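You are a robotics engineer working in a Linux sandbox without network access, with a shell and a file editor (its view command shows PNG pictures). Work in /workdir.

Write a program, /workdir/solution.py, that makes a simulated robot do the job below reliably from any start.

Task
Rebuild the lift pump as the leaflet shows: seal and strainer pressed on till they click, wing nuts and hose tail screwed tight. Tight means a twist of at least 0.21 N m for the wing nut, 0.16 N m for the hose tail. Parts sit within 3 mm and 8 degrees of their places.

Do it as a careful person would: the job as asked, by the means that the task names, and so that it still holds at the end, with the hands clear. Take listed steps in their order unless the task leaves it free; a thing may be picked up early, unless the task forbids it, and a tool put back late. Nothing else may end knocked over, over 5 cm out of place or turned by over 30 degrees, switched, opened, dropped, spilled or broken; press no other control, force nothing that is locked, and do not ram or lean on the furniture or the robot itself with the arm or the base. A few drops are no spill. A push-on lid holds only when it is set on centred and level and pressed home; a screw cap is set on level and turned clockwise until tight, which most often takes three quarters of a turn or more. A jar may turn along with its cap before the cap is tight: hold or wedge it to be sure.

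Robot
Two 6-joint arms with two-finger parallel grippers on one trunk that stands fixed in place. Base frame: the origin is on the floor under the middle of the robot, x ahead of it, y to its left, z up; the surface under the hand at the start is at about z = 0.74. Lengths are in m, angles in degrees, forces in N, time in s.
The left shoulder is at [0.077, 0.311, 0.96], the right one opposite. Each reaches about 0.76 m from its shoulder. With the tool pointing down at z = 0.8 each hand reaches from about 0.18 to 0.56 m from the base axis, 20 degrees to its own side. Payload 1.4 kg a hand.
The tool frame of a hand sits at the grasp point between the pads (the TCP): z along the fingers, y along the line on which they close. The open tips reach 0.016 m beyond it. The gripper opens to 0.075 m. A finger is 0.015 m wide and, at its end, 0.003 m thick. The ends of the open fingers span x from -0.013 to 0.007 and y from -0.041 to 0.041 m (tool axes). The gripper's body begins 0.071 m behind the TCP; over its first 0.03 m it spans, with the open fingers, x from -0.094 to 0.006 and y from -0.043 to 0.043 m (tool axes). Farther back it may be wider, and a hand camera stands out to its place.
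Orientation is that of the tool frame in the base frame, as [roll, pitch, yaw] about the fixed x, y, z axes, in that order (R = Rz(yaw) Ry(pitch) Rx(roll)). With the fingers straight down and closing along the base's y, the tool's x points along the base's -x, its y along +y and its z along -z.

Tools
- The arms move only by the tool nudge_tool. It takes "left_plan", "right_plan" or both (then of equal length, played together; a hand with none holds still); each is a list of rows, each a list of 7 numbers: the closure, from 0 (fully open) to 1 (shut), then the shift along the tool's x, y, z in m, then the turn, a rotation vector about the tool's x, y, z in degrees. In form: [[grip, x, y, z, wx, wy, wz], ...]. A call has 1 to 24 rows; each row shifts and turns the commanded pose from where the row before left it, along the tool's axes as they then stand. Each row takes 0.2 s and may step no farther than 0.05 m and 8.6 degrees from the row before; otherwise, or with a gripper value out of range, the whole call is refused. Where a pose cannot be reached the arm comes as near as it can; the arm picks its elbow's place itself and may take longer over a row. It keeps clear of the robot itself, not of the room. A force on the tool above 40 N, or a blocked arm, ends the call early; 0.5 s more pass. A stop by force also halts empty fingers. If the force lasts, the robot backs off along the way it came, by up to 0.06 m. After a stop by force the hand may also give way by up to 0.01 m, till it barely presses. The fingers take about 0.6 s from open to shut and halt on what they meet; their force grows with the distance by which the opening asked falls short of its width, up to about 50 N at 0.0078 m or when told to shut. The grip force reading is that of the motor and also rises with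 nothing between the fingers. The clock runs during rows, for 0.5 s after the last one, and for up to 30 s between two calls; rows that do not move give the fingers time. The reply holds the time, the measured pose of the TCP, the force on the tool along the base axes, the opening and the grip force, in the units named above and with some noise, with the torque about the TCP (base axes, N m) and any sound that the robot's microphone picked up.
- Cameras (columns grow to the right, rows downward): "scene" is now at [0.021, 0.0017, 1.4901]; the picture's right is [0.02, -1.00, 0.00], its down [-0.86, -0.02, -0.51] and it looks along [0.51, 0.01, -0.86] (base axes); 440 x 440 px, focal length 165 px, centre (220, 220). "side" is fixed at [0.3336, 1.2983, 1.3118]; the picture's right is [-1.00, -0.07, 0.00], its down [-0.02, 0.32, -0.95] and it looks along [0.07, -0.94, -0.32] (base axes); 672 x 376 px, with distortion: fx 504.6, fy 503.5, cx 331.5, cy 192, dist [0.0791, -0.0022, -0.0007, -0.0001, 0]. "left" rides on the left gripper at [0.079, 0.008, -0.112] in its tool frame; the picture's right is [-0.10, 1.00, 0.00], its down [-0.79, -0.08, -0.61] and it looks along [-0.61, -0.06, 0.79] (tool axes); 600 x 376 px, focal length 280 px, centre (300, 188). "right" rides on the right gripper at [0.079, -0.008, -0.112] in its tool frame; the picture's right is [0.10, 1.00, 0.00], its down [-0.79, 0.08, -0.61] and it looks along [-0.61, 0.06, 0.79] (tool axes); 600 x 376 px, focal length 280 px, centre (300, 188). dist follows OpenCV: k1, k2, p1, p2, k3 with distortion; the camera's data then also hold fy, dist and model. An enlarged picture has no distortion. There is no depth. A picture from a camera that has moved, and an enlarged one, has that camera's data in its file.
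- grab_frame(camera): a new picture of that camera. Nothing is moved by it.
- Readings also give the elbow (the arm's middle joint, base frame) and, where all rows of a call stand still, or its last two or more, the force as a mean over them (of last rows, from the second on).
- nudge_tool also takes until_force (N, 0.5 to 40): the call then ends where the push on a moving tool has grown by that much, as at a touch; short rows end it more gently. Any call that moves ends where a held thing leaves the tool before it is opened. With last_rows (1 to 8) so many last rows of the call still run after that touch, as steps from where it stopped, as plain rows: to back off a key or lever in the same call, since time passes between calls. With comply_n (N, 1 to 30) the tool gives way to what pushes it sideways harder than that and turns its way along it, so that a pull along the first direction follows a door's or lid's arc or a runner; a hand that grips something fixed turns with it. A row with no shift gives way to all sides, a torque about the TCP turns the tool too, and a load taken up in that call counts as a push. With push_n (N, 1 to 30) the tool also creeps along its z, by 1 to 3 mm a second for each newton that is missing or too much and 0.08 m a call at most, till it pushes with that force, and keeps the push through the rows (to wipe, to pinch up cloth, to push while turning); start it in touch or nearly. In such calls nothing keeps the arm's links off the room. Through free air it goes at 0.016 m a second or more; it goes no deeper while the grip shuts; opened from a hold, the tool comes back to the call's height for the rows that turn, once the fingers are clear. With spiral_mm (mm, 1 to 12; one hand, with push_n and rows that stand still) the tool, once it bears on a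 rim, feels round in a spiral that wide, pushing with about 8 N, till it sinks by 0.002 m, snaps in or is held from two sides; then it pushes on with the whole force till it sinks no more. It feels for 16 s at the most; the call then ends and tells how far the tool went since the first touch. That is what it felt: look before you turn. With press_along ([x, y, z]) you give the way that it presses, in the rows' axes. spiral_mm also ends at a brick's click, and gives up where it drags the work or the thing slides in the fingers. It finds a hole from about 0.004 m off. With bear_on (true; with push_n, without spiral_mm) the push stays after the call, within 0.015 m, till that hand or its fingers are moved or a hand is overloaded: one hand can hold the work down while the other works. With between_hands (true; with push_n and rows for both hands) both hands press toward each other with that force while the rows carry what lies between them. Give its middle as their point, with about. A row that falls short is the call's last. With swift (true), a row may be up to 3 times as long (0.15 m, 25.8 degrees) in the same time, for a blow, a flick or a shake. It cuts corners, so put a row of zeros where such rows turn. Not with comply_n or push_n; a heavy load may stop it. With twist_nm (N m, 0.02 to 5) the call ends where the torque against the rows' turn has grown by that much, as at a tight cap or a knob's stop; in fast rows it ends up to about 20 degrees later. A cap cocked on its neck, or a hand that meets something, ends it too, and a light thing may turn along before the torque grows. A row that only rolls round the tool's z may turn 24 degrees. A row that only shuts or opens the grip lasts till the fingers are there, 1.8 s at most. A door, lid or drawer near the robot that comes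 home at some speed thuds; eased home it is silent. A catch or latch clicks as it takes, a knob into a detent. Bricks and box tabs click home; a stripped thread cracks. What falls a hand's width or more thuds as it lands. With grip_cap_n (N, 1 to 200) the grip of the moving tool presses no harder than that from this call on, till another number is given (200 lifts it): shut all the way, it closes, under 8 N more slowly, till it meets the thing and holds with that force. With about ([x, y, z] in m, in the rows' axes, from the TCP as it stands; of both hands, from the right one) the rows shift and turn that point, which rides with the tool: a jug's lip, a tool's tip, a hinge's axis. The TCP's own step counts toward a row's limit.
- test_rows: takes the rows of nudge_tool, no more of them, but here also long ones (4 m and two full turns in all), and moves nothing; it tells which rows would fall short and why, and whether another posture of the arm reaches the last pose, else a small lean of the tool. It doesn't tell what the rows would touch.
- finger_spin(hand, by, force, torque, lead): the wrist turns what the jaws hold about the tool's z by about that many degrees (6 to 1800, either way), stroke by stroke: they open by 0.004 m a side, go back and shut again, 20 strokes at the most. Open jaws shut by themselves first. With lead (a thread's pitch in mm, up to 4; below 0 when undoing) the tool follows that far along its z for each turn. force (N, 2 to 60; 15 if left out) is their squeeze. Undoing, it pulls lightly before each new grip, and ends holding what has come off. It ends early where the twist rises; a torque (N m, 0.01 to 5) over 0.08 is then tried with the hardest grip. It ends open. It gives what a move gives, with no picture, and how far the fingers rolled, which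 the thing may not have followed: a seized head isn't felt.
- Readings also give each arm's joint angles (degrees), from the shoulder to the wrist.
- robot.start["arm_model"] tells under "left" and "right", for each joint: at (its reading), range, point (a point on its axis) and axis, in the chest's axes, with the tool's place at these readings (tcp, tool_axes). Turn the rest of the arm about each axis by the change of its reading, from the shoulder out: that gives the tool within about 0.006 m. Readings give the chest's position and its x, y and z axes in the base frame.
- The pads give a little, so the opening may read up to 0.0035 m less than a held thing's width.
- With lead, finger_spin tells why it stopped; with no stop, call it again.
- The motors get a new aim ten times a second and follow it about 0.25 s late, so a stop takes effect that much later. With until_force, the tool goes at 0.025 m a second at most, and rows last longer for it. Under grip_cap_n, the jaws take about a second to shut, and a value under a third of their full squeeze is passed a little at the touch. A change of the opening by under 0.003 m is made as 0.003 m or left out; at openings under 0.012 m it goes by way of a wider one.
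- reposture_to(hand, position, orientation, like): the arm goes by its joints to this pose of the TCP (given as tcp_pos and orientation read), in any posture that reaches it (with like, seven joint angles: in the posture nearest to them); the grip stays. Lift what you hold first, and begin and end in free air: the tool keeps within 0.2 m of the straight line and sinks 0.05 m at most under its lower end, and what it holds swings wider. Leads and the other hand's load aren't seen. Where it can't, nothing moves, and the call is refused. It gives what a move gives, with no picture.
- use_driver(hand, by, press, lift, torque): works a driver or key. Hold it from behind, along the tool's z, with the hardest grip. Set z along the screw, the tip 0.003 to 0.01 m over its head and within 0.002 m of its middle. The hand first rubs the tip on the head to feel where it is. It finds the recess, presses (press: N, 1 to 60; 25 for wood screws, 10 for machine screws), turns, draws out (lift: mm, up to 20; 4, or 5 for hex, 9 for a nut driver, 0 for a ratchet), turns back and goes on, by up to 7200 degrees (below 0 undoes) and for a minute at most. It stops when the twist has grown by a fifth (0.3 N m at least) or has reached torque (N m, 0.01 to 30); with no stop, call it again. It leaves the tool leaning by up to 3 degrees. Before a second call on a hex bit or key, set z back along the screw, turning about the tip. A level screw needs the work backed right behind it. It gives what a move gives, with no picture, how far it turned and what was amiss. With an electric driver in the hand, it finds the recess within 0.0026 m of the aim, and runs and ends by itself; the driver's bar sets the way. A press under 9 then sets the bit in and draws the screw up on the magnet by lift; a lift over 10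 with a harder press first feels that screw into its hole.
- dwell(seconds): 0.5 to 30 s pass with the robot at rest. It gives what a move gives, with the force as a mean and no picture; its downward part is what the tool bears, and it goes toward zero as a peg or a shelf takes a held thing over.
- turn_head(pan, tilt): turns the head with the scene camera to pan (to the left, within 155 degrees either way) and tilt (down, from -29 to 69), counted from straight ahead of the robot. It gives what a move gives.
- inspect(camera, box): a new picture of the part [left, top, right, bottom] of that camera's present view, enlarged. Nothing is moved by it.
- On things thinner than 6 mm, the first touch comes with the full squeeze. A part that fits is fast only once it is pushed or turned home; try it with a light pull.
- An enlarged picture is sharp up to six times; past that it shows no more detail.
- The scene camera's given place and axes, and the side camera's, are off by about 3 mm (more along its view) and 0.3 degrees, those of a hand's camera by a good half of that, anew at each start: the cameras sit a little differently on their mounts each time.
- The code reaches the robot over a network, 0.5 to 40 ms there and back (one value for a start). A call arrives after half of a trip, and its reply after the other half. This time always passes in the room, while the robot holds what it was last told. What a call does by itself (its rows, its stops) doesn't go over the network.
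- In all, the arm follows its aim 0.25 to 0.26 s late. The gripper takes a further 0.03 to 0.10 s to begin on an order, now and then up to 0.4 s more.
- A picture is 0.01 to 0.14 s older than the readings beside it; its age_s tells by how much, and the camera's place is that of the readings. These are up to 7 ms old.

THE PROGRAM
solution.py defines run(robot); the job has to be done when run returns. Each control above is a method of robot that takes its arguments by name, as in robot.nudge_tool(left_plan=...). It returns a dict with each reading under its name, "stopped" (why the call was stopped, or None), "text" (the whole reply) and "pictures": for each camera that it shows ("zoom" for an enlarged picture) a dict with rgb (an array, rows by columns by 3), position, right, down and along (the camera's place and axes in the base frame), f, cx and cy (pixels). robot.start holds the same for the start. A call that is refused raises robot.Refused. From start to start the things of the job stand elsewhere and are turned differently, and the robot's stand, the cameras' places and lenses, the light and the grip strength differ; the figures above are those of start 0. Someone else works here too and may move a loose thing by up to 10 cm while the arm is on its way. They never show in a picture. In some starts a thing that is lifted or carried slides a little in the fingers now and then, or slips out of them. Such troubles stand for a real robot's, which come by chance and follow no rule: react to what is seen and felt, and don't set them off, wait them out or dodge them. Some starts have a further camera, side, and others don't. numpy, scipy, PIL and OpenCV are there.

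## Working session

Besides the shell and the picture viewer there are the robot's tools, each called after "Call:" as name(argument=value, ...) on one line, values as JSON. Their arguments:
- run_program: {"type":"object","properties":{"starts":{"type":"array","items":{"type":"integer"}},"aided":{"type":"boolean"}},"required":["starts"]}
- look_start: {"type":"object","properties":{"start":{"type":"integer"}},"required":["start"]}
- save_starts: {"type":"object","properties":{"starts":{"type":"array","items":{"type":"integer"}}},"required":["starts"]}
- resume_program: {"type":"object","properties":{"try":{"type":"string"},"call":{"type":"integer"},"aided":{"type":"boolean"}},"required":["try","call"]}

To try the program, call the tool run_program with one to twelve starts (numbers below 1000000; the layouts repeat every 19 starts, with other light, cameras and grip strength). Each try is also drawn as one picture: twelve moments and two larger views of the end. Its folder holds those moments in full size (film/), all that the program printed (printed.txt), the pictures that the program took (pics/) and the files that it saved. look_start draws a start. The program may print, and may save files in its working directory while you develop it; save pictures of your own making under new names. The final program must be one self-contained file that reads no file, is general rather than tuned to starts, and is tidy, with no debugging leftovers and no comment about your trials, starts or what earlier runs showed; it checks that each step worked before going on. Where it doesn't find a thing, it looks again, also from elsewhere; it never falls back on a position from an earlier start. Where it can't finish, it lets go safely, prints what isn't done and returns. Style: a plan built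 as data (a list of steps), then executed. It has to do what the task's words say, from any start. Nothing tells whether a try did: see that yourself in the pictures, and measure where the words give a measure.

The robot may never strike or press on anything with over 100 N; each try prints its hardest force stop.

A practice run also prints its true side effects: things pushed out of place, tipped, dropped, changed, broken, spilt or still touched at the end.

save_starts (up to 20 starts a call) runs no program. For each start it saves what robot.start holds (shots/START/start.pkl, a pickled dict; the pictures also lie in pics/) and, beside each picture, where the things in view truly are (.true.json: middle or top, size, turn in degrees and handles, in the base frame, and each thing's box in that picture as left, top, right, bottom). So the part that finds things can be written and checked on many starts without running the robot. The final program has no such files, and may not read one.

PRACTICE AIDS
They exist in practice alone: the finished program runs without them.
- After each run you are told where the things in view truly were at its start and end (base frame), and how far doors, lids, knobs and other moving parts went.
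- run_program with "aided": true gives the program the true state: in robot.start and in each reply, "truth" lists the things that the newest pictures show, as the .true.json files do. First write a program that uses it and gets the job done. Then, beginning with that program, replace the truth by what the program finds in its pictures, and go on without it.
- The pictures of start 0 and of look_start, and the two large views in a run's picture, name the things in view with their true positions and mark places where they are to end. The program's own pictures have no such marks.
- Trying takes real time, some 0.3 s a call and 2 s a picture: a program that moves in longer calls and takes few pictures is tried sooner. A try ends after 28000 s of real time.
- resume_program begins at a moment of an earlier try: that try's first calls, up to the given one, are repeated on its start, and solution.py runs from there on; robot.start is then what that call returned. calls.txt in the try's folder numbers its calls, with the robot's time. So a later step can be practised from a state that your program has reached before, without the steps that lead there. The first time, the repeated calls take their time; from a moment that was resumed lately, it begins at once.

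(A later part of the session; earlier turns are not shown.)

```bash
cd /workdir/dev; cat find.py job.py xlib.py harness.py dog.py truth.py; cat ../build.sh
```

```text
# ---------------------------------------------------------------- finding things

def overview(robot):
    """The scene camera's view of the table, put together from enlarged pieces."""
    wide = robot.grab_frame(camera='scene')['pictures']['scene']
    at, size, side, zoom = camera_pose(wide), np.array(wide['rgb'].shape[1::-1]), 88, 5
    corners = Picture(wide, at).project(grid((190, 800), (-480, 480), [TABLE_TOP]).reshape(-1, 3))
    low, high = np.clip([corners.min(0), corners.max(0)], 0, size).astype(int)
    count = np.minimum(np.ceil((high - low) / side).astype(int), size // side)
    left, top = np.minimum(low, size - side * count).tolist()

    def piece(u, v):
        rgb = robot.inspect(camera='scene', box=[u, v, u + side, v + side])['pictures']['zoom']['rgb']
        exposure = wide['rgb'][v:v + side, u:u + side].mean((0, 1)) / (rgb.mean((0, 1)) + 0.01)
        return cv2.resize(rgb, (zoom * side, zoom * side)) * exposure

    rgb = np.vstack([np.hstack([piece(left + side * i, top + side * j) for i in range(count[0])]) for j in range(count[1])])
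    return Picture(dict(rgb=rgb, f=zoom * wide['f'], cx=zoom * (wide['cx'] - left), cy=zoom * (wide['cy'] - top)), at)


def find_board(picture):
    """The kit's pose in the overview."""
    guesses = [pose((x, 0, BOARD_TOP)) @ spin(a) for x in (340, 440, 540) for a in (-12, -6, 0, 6, 12)]
    fits = []
    for _, T, guess in search(picture.shrunk(4), KIT, guesses, 36)[:3]:
        T = pose(picture.on_level(picture.project(T[:3, 3]), BOARD_TOP), guess[:3, :3])
        fits.append(fit([picture], KIT, T, T, spread((20, 20, 5), (0.5, 0.5, 5)), reaches=(24, 16, 10, 6, 4, 3)))
    best = max(fits, key=lambda result: result.share)
    if best.share < 0.45:
        raise Trouble('the kit is not to be seen')
    return best.T


def wood_colour(picture, board, others=()):
    X = apply(board, grid(range(-115, 116, 10), range(-280, 281, 10), [0]).reshape(-1, 3))
    X = X[picture.contains(X) & ~picture.hidden(X, [(PUMP, board), *others])]
    return np.median(picture.sample(picture.project(X)[None])[0], 0)


def likeness(bench, picture, part, others):
    """How much each pixel has the part's colour and not the ground's; nothing where other things are known to be."""
    tint = picture.tint(picture.smooth)
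    ground = 3.3
    for end in (np.array([0.27, -0.22]), bench.table_tint):
        along = np.clip(tint @ end / (end @ end), 0, 1.1)
        ground = np.minimum(ground, norm(tint - along[..., None] * end) / 0.045)
    like = 0.5 + 0.5 * np.tanh((ground ** 2 - norm((tint - part.tint) / part.tint_spread) ** 2) / 4)
    v, u = np.nonzero(like > 0.05)
    X = picture.on_level(np.c_[u, v], TABLE_TOP)
    inside = np.all((X >= bench.MAP[0, 0] - EZ) & (X <= bench.MAP[-1, -1] + EZ), 1)
    known = np.zeros(like.shape, np.uint8)
    known[v, u] = ~inside | picture.hidden(X, others) | (bench.from_clutter(X) < 3)
    return np.where(cv2.dilate(known, np.ones((3, 3))), 0, like).astype(np.float32)


def may_lean(bench, part, middle):
    ring = bench.ground([middle + polar(part.radius + 3, a) for a in range(0, 360, 20)])
    return np.ptp(ring) > 1


def lie_doubt(bench, part, T):
    """Covariance of a resting pose: wide if the part may lean on an edge."""
    if may_lean(bench, part, apply(T, part.middle)):
        return spread((10, 10, 4), (15, 15, 30))
    return spread((10, 10, 0.8), (1, 1, 30)) if abs(T[2, 2]) > 0.99 else spread((10, 10, 1.2), (4, 4, 30))


def ways_to_lie(bench, picture, part, pixel):
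    """Poses that a part may have whose middle shows at the pixel."""
    def lying(rest, level, lean=np.eye(3)):
        T = pose(R=lean) @ rest
        height = level + apply(T, part.middle)[2] - apply(T, part.points)[:, 2].min()
        return shifted(T, picture.on_level(pixel, height) - apply(T, part.middle))

    rests = [spin(yaw) @ rest for tilt, rest in part.rests.items() for yaw in range(0, 360 if tilt % 180 else part.period, 15)]
    middle = picture.on_level(pixel, TABLE_TOP + 15)
    ring = np.array([polar(part.radius + 3, a) for a in range(0, 360, 20)])
    heights = bench.ground(middle + np.vstack([ring, 0.4 * ring, 0 * EZ]))
    poses = [lying(rest, level) for level in np.unique(heights) for rest in rests]
    if heights.min() == TABLE_TOP and heights.max() > TABLE_TOP:
        edge = np.cross(unit((heights[:len(ring)] > TABLE_TOP) @ ring + 1e-6 * EX), EZ)
        poses += [lying(rest, TABLE_TOP, rot(edge * lean)) for lean in range(15, int(1500 / part.radius), 15) for rest in rests]
    return poses


class Sighting:
    """A pose of a part, with how well its edges (share) and its colour (overlap) bear it out."""

    def __init__(self, T, share=0.0, overlap=0.0, score=-1.0):
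        self.T, self.share, self.overlap, self.score = T, share, overlap, score


def identify(bench, picture, part, guesses, reach, others):
    """The best Sighting of a part within reach (mm) of the guessed poses."""
    middle = apply(guesses[0], part.middle)
    picture, scale = picture.cut(middle, 1.3 * part.radius + reach), picture.scale(middle)
    small = picture.shrunk(int(np.clip(round(part.radius * scale / 16), 1, 6)))
    like = likeness(bench, small, part, others)
    paint, others = (1.35 * like - 0.35) / 300, [*others, (BOARD, bench.board)]

    def covered(T):
        uv, inside = small.silhouette(part, T)
        return uv[inside]

    best = Sighting(guesses[0])
    for _, T, guess in search(small, part.shape, guesses, reach * small.scale(middle), others, paint, covered)[:8]:
        start = apply(guess, part.middle)
        T = shifted(guess, picture.on_level(picture.project(apply(T, part.middle)), start[2]) - start)
        reaches = [int(np.clip(r * scale, 3, 14)) for r in (2.5, 1.8, 1.2, 0.7, 0.5)]
        result = fit([picture], part.shape, T, T, lie_doubt(bench, part, T), others, reaches)
        uv, inside = small.silhouette(part, result.T)
        values = ndimage.map_coordinates(like, uv[:, ::-1].T, order=1)
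        inside &= ~small.hidden(small.on_level(uv, apply(result.T, part.middle)[2]), others)
        overlap = values[inside].sum() / (inside.sum() + values[~inside].sum() + 5)
        score = (1.35 * values[inside] - 0.35).sum() / 300 + 0.5 * result.share * result.count / (result.count + 20)
        if score > best.score:
            best = Sighting(result.T, result.share, overlap, score)
    return best


def blobs(bench, picture, part, others, count):
    """Pixels at which most of a part's colour is gathered."""
    scale = picture.scale(picture.on_level(picture.size / 2, BOARD_TOP))
    small = picture.shrunk(max(1, int(scale * 2.5)))
    radius = part.radius * scale * small.f / picture.f
    mass = cv2.GaussianBlur(likeness(bench, small, part, others), (0, 0), 0.55 * radius, borderType=cv2.BORDER_CONSTANT)
    v, u = np.nonzero((mass == ndimage.maximum_filter(mass, int(1.5 * radius))) & (mass > 0.06))
    order = np.argsort(-mass[v, u])[:count]
    return picture.project(small.on_level(np.c_[u, v][order], TABLE_TOP))


def spot(bench, picture, part, others, count=1):
    """Sightings of a kind of part anywhere in the picture, the surest first."""
    found = [identify(bench, picture, part, ways_to_lie(bench, picture, part, pixel), 0.5 * part.radius, others)
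             for pixel in blobs(bench, picture, part, others, count)]
    return sorted(found, key=lambda sighting: -sighting.overlap)


# ---------------------------------------------------------------- the job

class Job:
    def __init__(self, robot):
        self.robot = robot
        self.arms = [Arm(robot, hand) for hand in ('left', 'right')]
        self.bench = None

    def balls(self, arm, held=None):
        balls = hand_balls(round(arm.opening))
        return balls if held is None else np.vstack([balls, np.c_[apply(held.T, held.part.points[::5]), 0 * held.part.points[::5, 0]]])

    def travel(self, arm, T, held=None):
        arm.regain()
        goal = arm.joints(T)
        short = np.eye(6)[0] * np.clip(goal[0] - arm.q[0], -1, 1)
        arm.follow([*self.bench.route(arm, goal - short, self.balls(arm, held)), goal - short, goal - short / 2, goal])

    def parked(self, arm):
        side = np.sign(arm.chain.base[1, 3])
        return tool_pose((290, side * 370, 985), side * 17, 15)

    def park(self, arm):
        if norm(gap(arm.tool(), self.parked(arm))) > 30:
            self.travel(arm, self.parked(arm))

    def occluders(self, arm, held=None, but=None):
        """What may hide things from the arm's camera."""
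        tool = arm.tool()
        others = [(hand_shape(arm.opening), tool), (Shape(STAND), np.eye(4))]
        others += [(thing.part.shape, thing.T) for thing in self.bench.built if thing is not but]
        return others + ([(held.part.shape, tool @ held.T)] if held else [])

    def sight_pump(self, arm, held=None, wide=False):
        """Correct the arm's idea of its place by a look at the pump."""
        pictures = [arm.look(apply(self.bench.board, 45 * EZ), 75)] + ([arm.look()] if wide else [])
        return arm.learn(pictures, KIT, self.bench.board, arm.camera, self.occluders(arm, held))

    def viewpoint(self, arm, point, yaw, tilt, distance):
        """The tool pose from which the camera sees point just beyond the fingertips."""
        camera = tool_pose((0, 0, 0), yaw, tilt) @ arm.lens
        return tool_pose(point - distance * camera[:3, :3] @ unit(np.array([0, -0.33, 1])) - camera[:3, 3], yaw, tilt)

    def calibrate(self, arm):
        target = apply(self.bench.board, 50 * EZ)
        ahead = bearing(target - arm.chain.base[:3, 3])
        side, good = np.sign(arm.chain.base[1, 3]), 0
        for turn, tilt, distance in [(0, 15, 270), (-50, 30, 240), (0, 45, 260), (55, 15, 230), (-85, -5, 240), (20, 30, 250), (-25, 20, 250)]:
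            T = self.viewpoint(arm, target, ahead + side * turn, tilt, distance)
            if arm.chain.leeway(arm.rough_joints(T)) < 2 or self.bench.clearance(self.balls(arm), T) < 20:
                continue
            self.travel(arm, T)
            if not good:
                arm.learn([arm.look(apply(arm.tool(), (0, 0, 2)), 36)], open_fingers(), np.eye(4), arm.mount)
            good += self.sight_pump(arm, wide=True)
            if good == 4:
                return
        if good < 3:
            raise Trouble('the hand camera does not find the pump')

    def make_way(self, arm):
        for other in self.arms:
            if other is not arm:
                self.park(other)

    def sight(self, arm, thing, reach, guesses=None):
        """Find a thing anew in the hand's camera, within reach of where it is thought to be."""
        picture = arm.look(thing.middle, thing.part.radius + reach)
        result = identify(self.bench, picture, thing.part, guesses or [thing.T], reach, self.occluders(arm, but=thing))
        if result.share > 0.35:
            thing.T = result.T
        return result.share > 0.35

    def sight_held(self, arm, held, slack=1.0):
        """Measure how the held part sits between the fingers; slack scales how far it may have slid."""
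        picture = arm.look(apply(arm.tool(), held.middle), held.part.radius + 4 * slack).placed(arm.mount())
        others = [(hand_shape(arm.opening), np.eye(4))]
        spot, axis = held.grasp.spot, held.T[:3, 2]
        lever = np.eye(6)
        lever[:3, 3:] = np.radians(np.cross(np.eye(3), held.T[:3, 3] - spot)).T
        doubt = lever @ (spread((slack, 0.5, slack), (2, 3 * slack, 2)) + spread(0, (0, 0, 3 * slack), held.T[:3, :3])) @ lever.T
        swings = np.arange(-2, 3) * 3 * slack if held.part.period > 15 else [0]
        guesses = [pose(spot, rot(axis * a)) @ pose(-spot) @ held.T for a in swings]
        start = search(picture, held.part.shape, guesses, 2 * slack * picture.f / 140, others)[0][1]
        result = fit([picture], held.part.shape, start, held.T, doubt, others)
        if result.share > 0.3:
            held.T = result.T
        return result.share > 0.3

    def take(self, thing, move):
        """Grip a thing from the hover above it and lift it; the thing as it sits in the hand."""
        arm, part = move.arm, thing.part
        arm.glide(shifted(move.start, 10 * EZ))
        arm.settle(move.start, 1.0, 3)
        self.sight(arm, thing, 4)
        arm.grip(0, part.squeeze)
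        held = Thing(part, inv(move.grasp.T))
        held.grasp = move.grasp
        arm.glide(shifted(move.start, HOVER * EZ))
        self.sight_held(arm, held, 2.0)
        return held

def fetch(job, robot, part, goal, index=0):
    bench = job.bench
    thing = [t for t in bench.loose if t.part is part][index]
    move = choose(bench, job.arms, thing, goal)
    guesses = ways_to_lie(bench, part, thing.middle) if part in (COVER, NUT) else None
    for _ in range(3):
        arm = move.arm; job.make_way(arm); arm.grip(approach_opening(move.grasp))
        log('PLAN', part.name, arm.hand, tl(move.start), '->', tl(move.end), move.grasp.width, move.grasp.margin)
        job.travel(arm, shifted(move.start, HOVER * EZ))
        job.sight(arm, thing, 12, guesses); guesses = None; log('  truth', true_of(robot, part))
        old, move = move, choose(bench, job.arms, thing, goal, near=move.start)
        if move.arm is arm and norm(gap(old.start, move.start)) < 20 and old.grasp.width == move.grasp.width: break
    held = job.take(thing, move); bench.loose.remove(thing)
    log('  truth', true_of(robot, part), 'est', apply(arm.tool(), held.middle))
    return arm, held, move

def tool_for(held, goal, like):
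    spins = held.part.spins if held.part.period != 15 else np.array([spin(a) for a in range(0, 360, 2)])
    T = goal @ spins @ inv(held.T)
    return T[(T[:, :3, :3] * like[:3, :3]).sum((1, 2)).argmax()]

def state(job, robot, arm, held, goal, tag, look=False):
    if look: snap(tag, arm.look(apply(goal, held.part.middle), 40))
    r = arm.reply
    log('  ', tag, 'part-goal', (arm.tool() @ held.T)[:3, 3] - goal[:3, 3], 'lag', arm.aim - arm.q, 'F', r[arm.hand + '_wrist_force'], r[arm.hand + '_wrist_torque'], 'open %.1f' % arm.opening, true_of(robot, held.part) if look else '')

def insert(job, robot, arm, held, move, goal, entry, short=0):
    T = tool_for(held, goal, move.end)
    job.travel(arm, shifted(T, (entry + 25) * EZ), held)
    job.sight_pump(arm, held); job.sight_held(arm, held)
    T = tool_for(held, goal, move.end)
    arm.glide(shifted(T, (entry + 8) * EZ)); job.sight_pump(arm, held)
    log('  settle', arm.settle(shifted(T, (entry + 2) * EZ), 0.5), arm.trim)
    job.sight_pump(arm, held)
    state(job, robot, arm, held, goal, 'above', True)
    arm.shift(-6 * EZ, 4); state(job, robot, arm, held, goal, 'entered')
    arm.shift(-(entry - short) * EZ, 6); state(job, robot, arm, held, goal, 'down', True)

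def press(job, robot, arm, held, goal, forces):
    for f in forces:
        r = arm.run([arm.q + arm.lead(-f * EZ)], 0.3); arm.run([arm.aim] * 4)
        state(job, robot, arm, held, goal, 'press %d' % f)
        if arm.adrift: break
    state(job, robot, arm, held, goal, 'pressed', True)
    arm.run([arm.q], 0.3); state(job, robot, arm, held, goal, 'eased', True)

def leave(job, robot, arm, held, move, goal):
    T = arm.tool(); thing = Thing(held.part, T @ held.T)
    arm.grip(move.grasp.width + 6); arm.glide(shifted(T, HOVER * EZ))
    job.bench.built.append(thing); job.sight_pump(arm)
    p = arm.look(thing.middle, held.part.radius + 15)
    r = fit([p], held.part.shape, thing.T, thing.T, spread((0.3, 0.3, 3), (1, 1, 3)), job.occluders(arm, but=thing) + [(PUMP, job.bench.board)])
    thing.T = r.T
    log('  left at', (inv(job.bench.board) @ r.T)[:3, 3], r.share, overlay('left', p, [(held.part.shape, r.T)]), true_of(robot, held.part))

def about(point, a): return pose(point) @ spin(a) @ pose(-point)
def turn(job, robot, arm, axis, T0, angles, force, part, pace=1.0, stop=0.3):
    last = 0
    for a in angles:
        z = arm.tool()[2, 3] - T0[2, 3]
        path = [arm.joints(shifted(about(axis, b) @ T0, z * EZ)) for b in np.linspace(last, a, int(abs(a - last) / 7.5) + 2)[1:]]
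        way = np.clip((path[-1] - arm.q) / FRICTION, -1, 1); lead = arm.lead(-force * EZ)
        r = arm.run([q + lead + FRICTION * way for q in path], pace); last = a
        d = gap(about(axis, a) @ T0, arm.tool())
        log('  turn %.0f' % a, 'off', d, 'lag', arm.aim - arm.q, 'F', r[arm.hand + '_wrist_force'], r[arm.hand + '_wrist_torque'], 'open %.1f' % arm.opening, 'z %.1f' % (arm.tool()[2, 3] - BOARD_TOP))
        if abs(r[arm.hand + '_wrist_torque'][2]) > stop or arm.adrift: return True
    return False


# ======================= development harness (not part of the final program)
import pickle, time as _time, sys as _sys, traceback as _tb
np.set_printoptions(precision=2, suppress=True, linewidth=200)
_LOG = open('log.txt', 'w'); _T0 = _time.time(); _N = [0]; _NOW = [0.0]; _CALLS = [0]
def log(*a):
    print('[%3d %5.1f %4.0f]' % (_CALLS[0], _NOW[0], _time.time() - _T0), *a, file=_LOG); _LOG.flush()
def tl(T): return 'p %s yaw %.0f tilt %.0f' % (T[:3, 3].round(1), bearing(np.cross(T[:3, 1], EZ)), np.degrees(np.arctan2(-T[2, 0], -T[2, 2])))
def overlay(name, p, items, others=(), extra=None):
    im = np.clip(p.smooth, 0, 255).astype(np.uint8)[:, :, ::-1].copy()
    for k, (shape, T) in enumerate(items):
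        P, n = p.outline(shape, T, others, spacing=6)
        for u in p.project(apply(T, P)):
            cv2.circle(im, tuple(np.round(u * 16).astype(int)), 9, [(255, 0, 255), (0, 255, 0), (255, 255, 0), (0, 0, 255)][k % 4], -1, cv2.LINE_AA, 4)
    _N[0] += 1; fn = 'o%03d_%s' % (_N[0], name.replace(' ', '')); cv2.imwrite(fn + '.png', im)
    pickle.dump(dict(shot=p.shot, at=p.at, T=[T for _, T in items], extra=extra), open(fn + '.pkl', 'wb'))
    return fn
_pi = Picture.__init__
def _pinit(self, shot, at):
    _pi(self, shot, at); self.shot = {k: v for k, v in shot.items()}
Picture.__init__ = _pinit
class Spy:
    def __init__(self, robot): self._r = robot; self.start = robot.start; self.Refused = robot.Refused; self.truth = robot.start.get('truth')
    def __getattr__(self, name):
        f = getattr(self._r, name)
        def call(**k):
            r = f(**k); _CALLS[0] += 1; _NOW[0] = r.get('time_s', _NOW[0]); self.last = r
            if r.get('truth'): self.truth = r['truth']
            odd = [l for l in r['text'].split('\n') if not l.startswith(('stops so far', 'time_s', 'left_', 'right_', 'chest', 'head', 'left joints', 'right joints'))]
            if name not in ('grab_frame', 'inspect') or r['stopped']:
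                odd = ' | '.join(odd)
                if odd or r['stopped']:
                    log('   <%s %s> stopped=%s %s' % (name, {a: b for a, b in k.items() if 'plan' not in a and a not in ('position', 'orientation')}, r['stopped'], odd[:400]))
            return r
        return call
_learn = Arm.learn
def _learn2(self, pictures, shape, T, place, others=(), **k):
    before, mb = self.tool(), self.error[24:30].copy()
    ok = _learn(self, pictures, shape, T, place, others, **k)
    fn = overlay('learn', pictures[0].placed(place(self.error)), [(shape, T)], others)
    log(' learn', self.hand, ok, '%.2f' % _LAST['fit'].share, gap(before, self.tool()), 'q3 %.0f' % self.q[2], 'rest', self.error[30:33], fn)
    return ok
Arm.learn = _learn2
_sight = Job.sight
def _sight2(self, arm, thing, *a, **k):
    before = thing.T; ok = _sight(self, arm, thing, *a, **k)
    log(' sight', thing.part.name, ok, 'share %.2f' % _LAST['fit'].share, gap(before, thing.T), 'mid', thing.middle, 'tilt %.0f' % angle_between(thing.T[:3, 2], EZ), overlay('sight' + thing.part.name, _LAST['pic'], [(thing.part.shape, thing.T)], self.occluders(arm, but=thing)))
    return ok
Job.sight = _sight2
_sh = Job.sight_held
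def _sh2(self, arm, held, *a, **k):
    before = held.T; ok = _sh(self, arm, held, *a, **k)
    log(' held', held.part.name, ok, 'share %.2f' % _LAST['fit'].share, gap(before, held.T), 'at', held.T[:3, 3], 'open %.1f' % arm.opening, overlay('held' + held.part.name, _LAST['pic'].placed(arm.mount()), [(held.part.shape, held.T)], [(hand_shape(arm.opening), np.eye(4))]))
    return ok
Job.sight_held = _sh2
_LAST = {}
_look = Arm.look
def _look2(self, *a, **k):
    _LAST['pic'] = _look(self, *a, **k); return _LAST['pic']
Arm.look = _look2
_fit = fit
def fit(*a, **k):
    _LAST['fit'] = _fit(*a, **k); return _LAST['fit']
_identify = identify
def identify(*a, **k):
    _LAST['fit'] = _identify(*a, **k); return _LAST['fit']
def snap(name, p): log('  snap', overlay(name, p, []))
def true_of(robot, part):
    return [((np.array(t['centre']) * 1000).round(1).tolist(), t['yaw'], t['tilt']) for t in robot.truth or [] if NAMES.get(t['name']) is part]
PARTS = {p.name: p for p in NAMES.values()}
def checkpoint(job, name):
    st = dict(calls=_CALLS[0], arms=[{k: v for k, v in a.__dict__.items() if k not in ('robot', 'reply', 'chain', 'view')} for a in job.arms],
              chains=[a.chain.__dict__ for a in job.arms], views=[dict(f=a.view['f'], cx=a.view['cx'], cy=a.view['cy'], shape=a.view['rgb'].shape) for a in job.arms], board=job.bench.board,
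              loose=[(t.part.name, t.T) for t in job.bench.loose], built=[(t.part.name, t.T) for t in job.bench.built],
              clutter=getattr(job.bench.clutter, '__dict__', {}))
    pickle.dump(st, open('ck_%s.pkl' % name, 'wb')); log('CHECKPOINT', name, 'call', _CALLS[0])
def restore(robot, blob):
    import base64, zlib
    st = pickle.loads(zlib.decompress(base64.b64decode(blob))); _CALLS[0] = st['calls']
    job = Job.__new__(Job); job.robot = robot; job.arms = []
    for d, c, v in zip(st['arms'], st['chains'], st['views']):
        a = Arm.__new__(Arm); a.__dict__.update(d); a.robot = robot; a.chain = Chain.__new__(Chain); a.chain.__dict__.update(c)
        a.view = dict(v, rgb=np.zeros(v['shape'], np.uint8)); a.reply = robot.start; job.arms.append(a)
    job.bench = Bench(st['board']); job.bench.clutter = fake_clutter(st['board'][0, 3])
    if st['clutter']:
        job.bench.clutter = Clutter.__new__(Clutter); job.bench.clutter.__dict__.update(st['clutter'])
    job.bench.loose = [Thing(PARTS[n], T) for n, T in st['loose']]; job.bench.built = [Thing(PARTS[n], T) for n, T in st['built']]
    return job
def dev_run(robot, main, seconds):
    dog = watchdog(seconds)
    try: main(Spy(robot))
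    except Exception: log(_tb.format_exc()); print(_tb.format_exc()[-600:])
    dog.cancel()


import os as _os, threading as _th, faulthandler as _fh, sys as _sys
def watchdog(seconds):
    def bite():
        print('WATCHDOG'); _sys.stdout.flush()
        _fh.dump_traceback(open('watchdog.txt', 'w')); _os._exit(3)
    t = _th.Timer(seconds, bite); t.daemon = True; t.start()
    return t

NAMES = {'shaft seal': SEAL, 'pump impeller': IMPELLER, 'pump gasket': GASKET, 'pump cover': COVER, 'wing nut': NUT, 'inlet strainer': STRAINER, 'valve poppet': POPPET, 'hose tail': TAIL}
def truth_bench(truth):
    """Coarse bench from the practice aid (orientation of lying/tilted things is only a guess)."""
    c = np.array([t for t in truth if t['name'] == 'pump motor'][0]['centre']) * 1000
    b = Bench(pose((c[0], c[1] - 10, BOARD_TOP)))
    for t in truth:
        if t['name'] in NAMES:
            part = NAMES[t['name']]; m = np.array(t['centre']) * 1000
            R = rot(EZ * (t['yaw'] + (0 if part is NUT else 90))) @ rot(EX * (t['tilt'] if t['tilt'] > 60 else 0))
            if part in (GASKET, COVER): m = m + R @ [0, 9.5, 0]
            b.loose.append(Thing(part, pose(m - R @ part.middle, R)))
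    b.clutter = fake_clutter(c[0])
    return b
def fake_clutter(x):
    x0 = x + 168
    shirt = np.array([x + 140, -422])
    return lambda P: np.minimum((x0 - P[:, 0] + (P[:, 2] - TABLE_TOP) * 0.72) * 0.81, np.maximum(norm(P[:, :2] - shirt) - 90, P[:, 2] - 870))
#!/bin/bash
# usage: build.sh experiment [checkpoint.pkl]  (dev build with harness)
cd /workdir/dev; cat geo.py vis.py kin.py models.py arm.py plan.py find.py job.py truth.py dog.py harness.py > ../solution.py
if [ -n "$2" ]; then python3 -c "
import base64,zlib,pickle
b=open('/workdir/$2','rb').read(); print('BLOB = %r' % base64.b64encode(zlib.compress(b)))
import sys; print('resume at call', pickle.loads(b)['calls'], file=sys.stderr)" >> ../solution.py; else echo "BLOB = None" >> ../solution.py; fi
cat xlib.py $1.py >> ../solution.py
python3 -c "import ast;ast.parse(open('/workdir/solution.py').read())"
```

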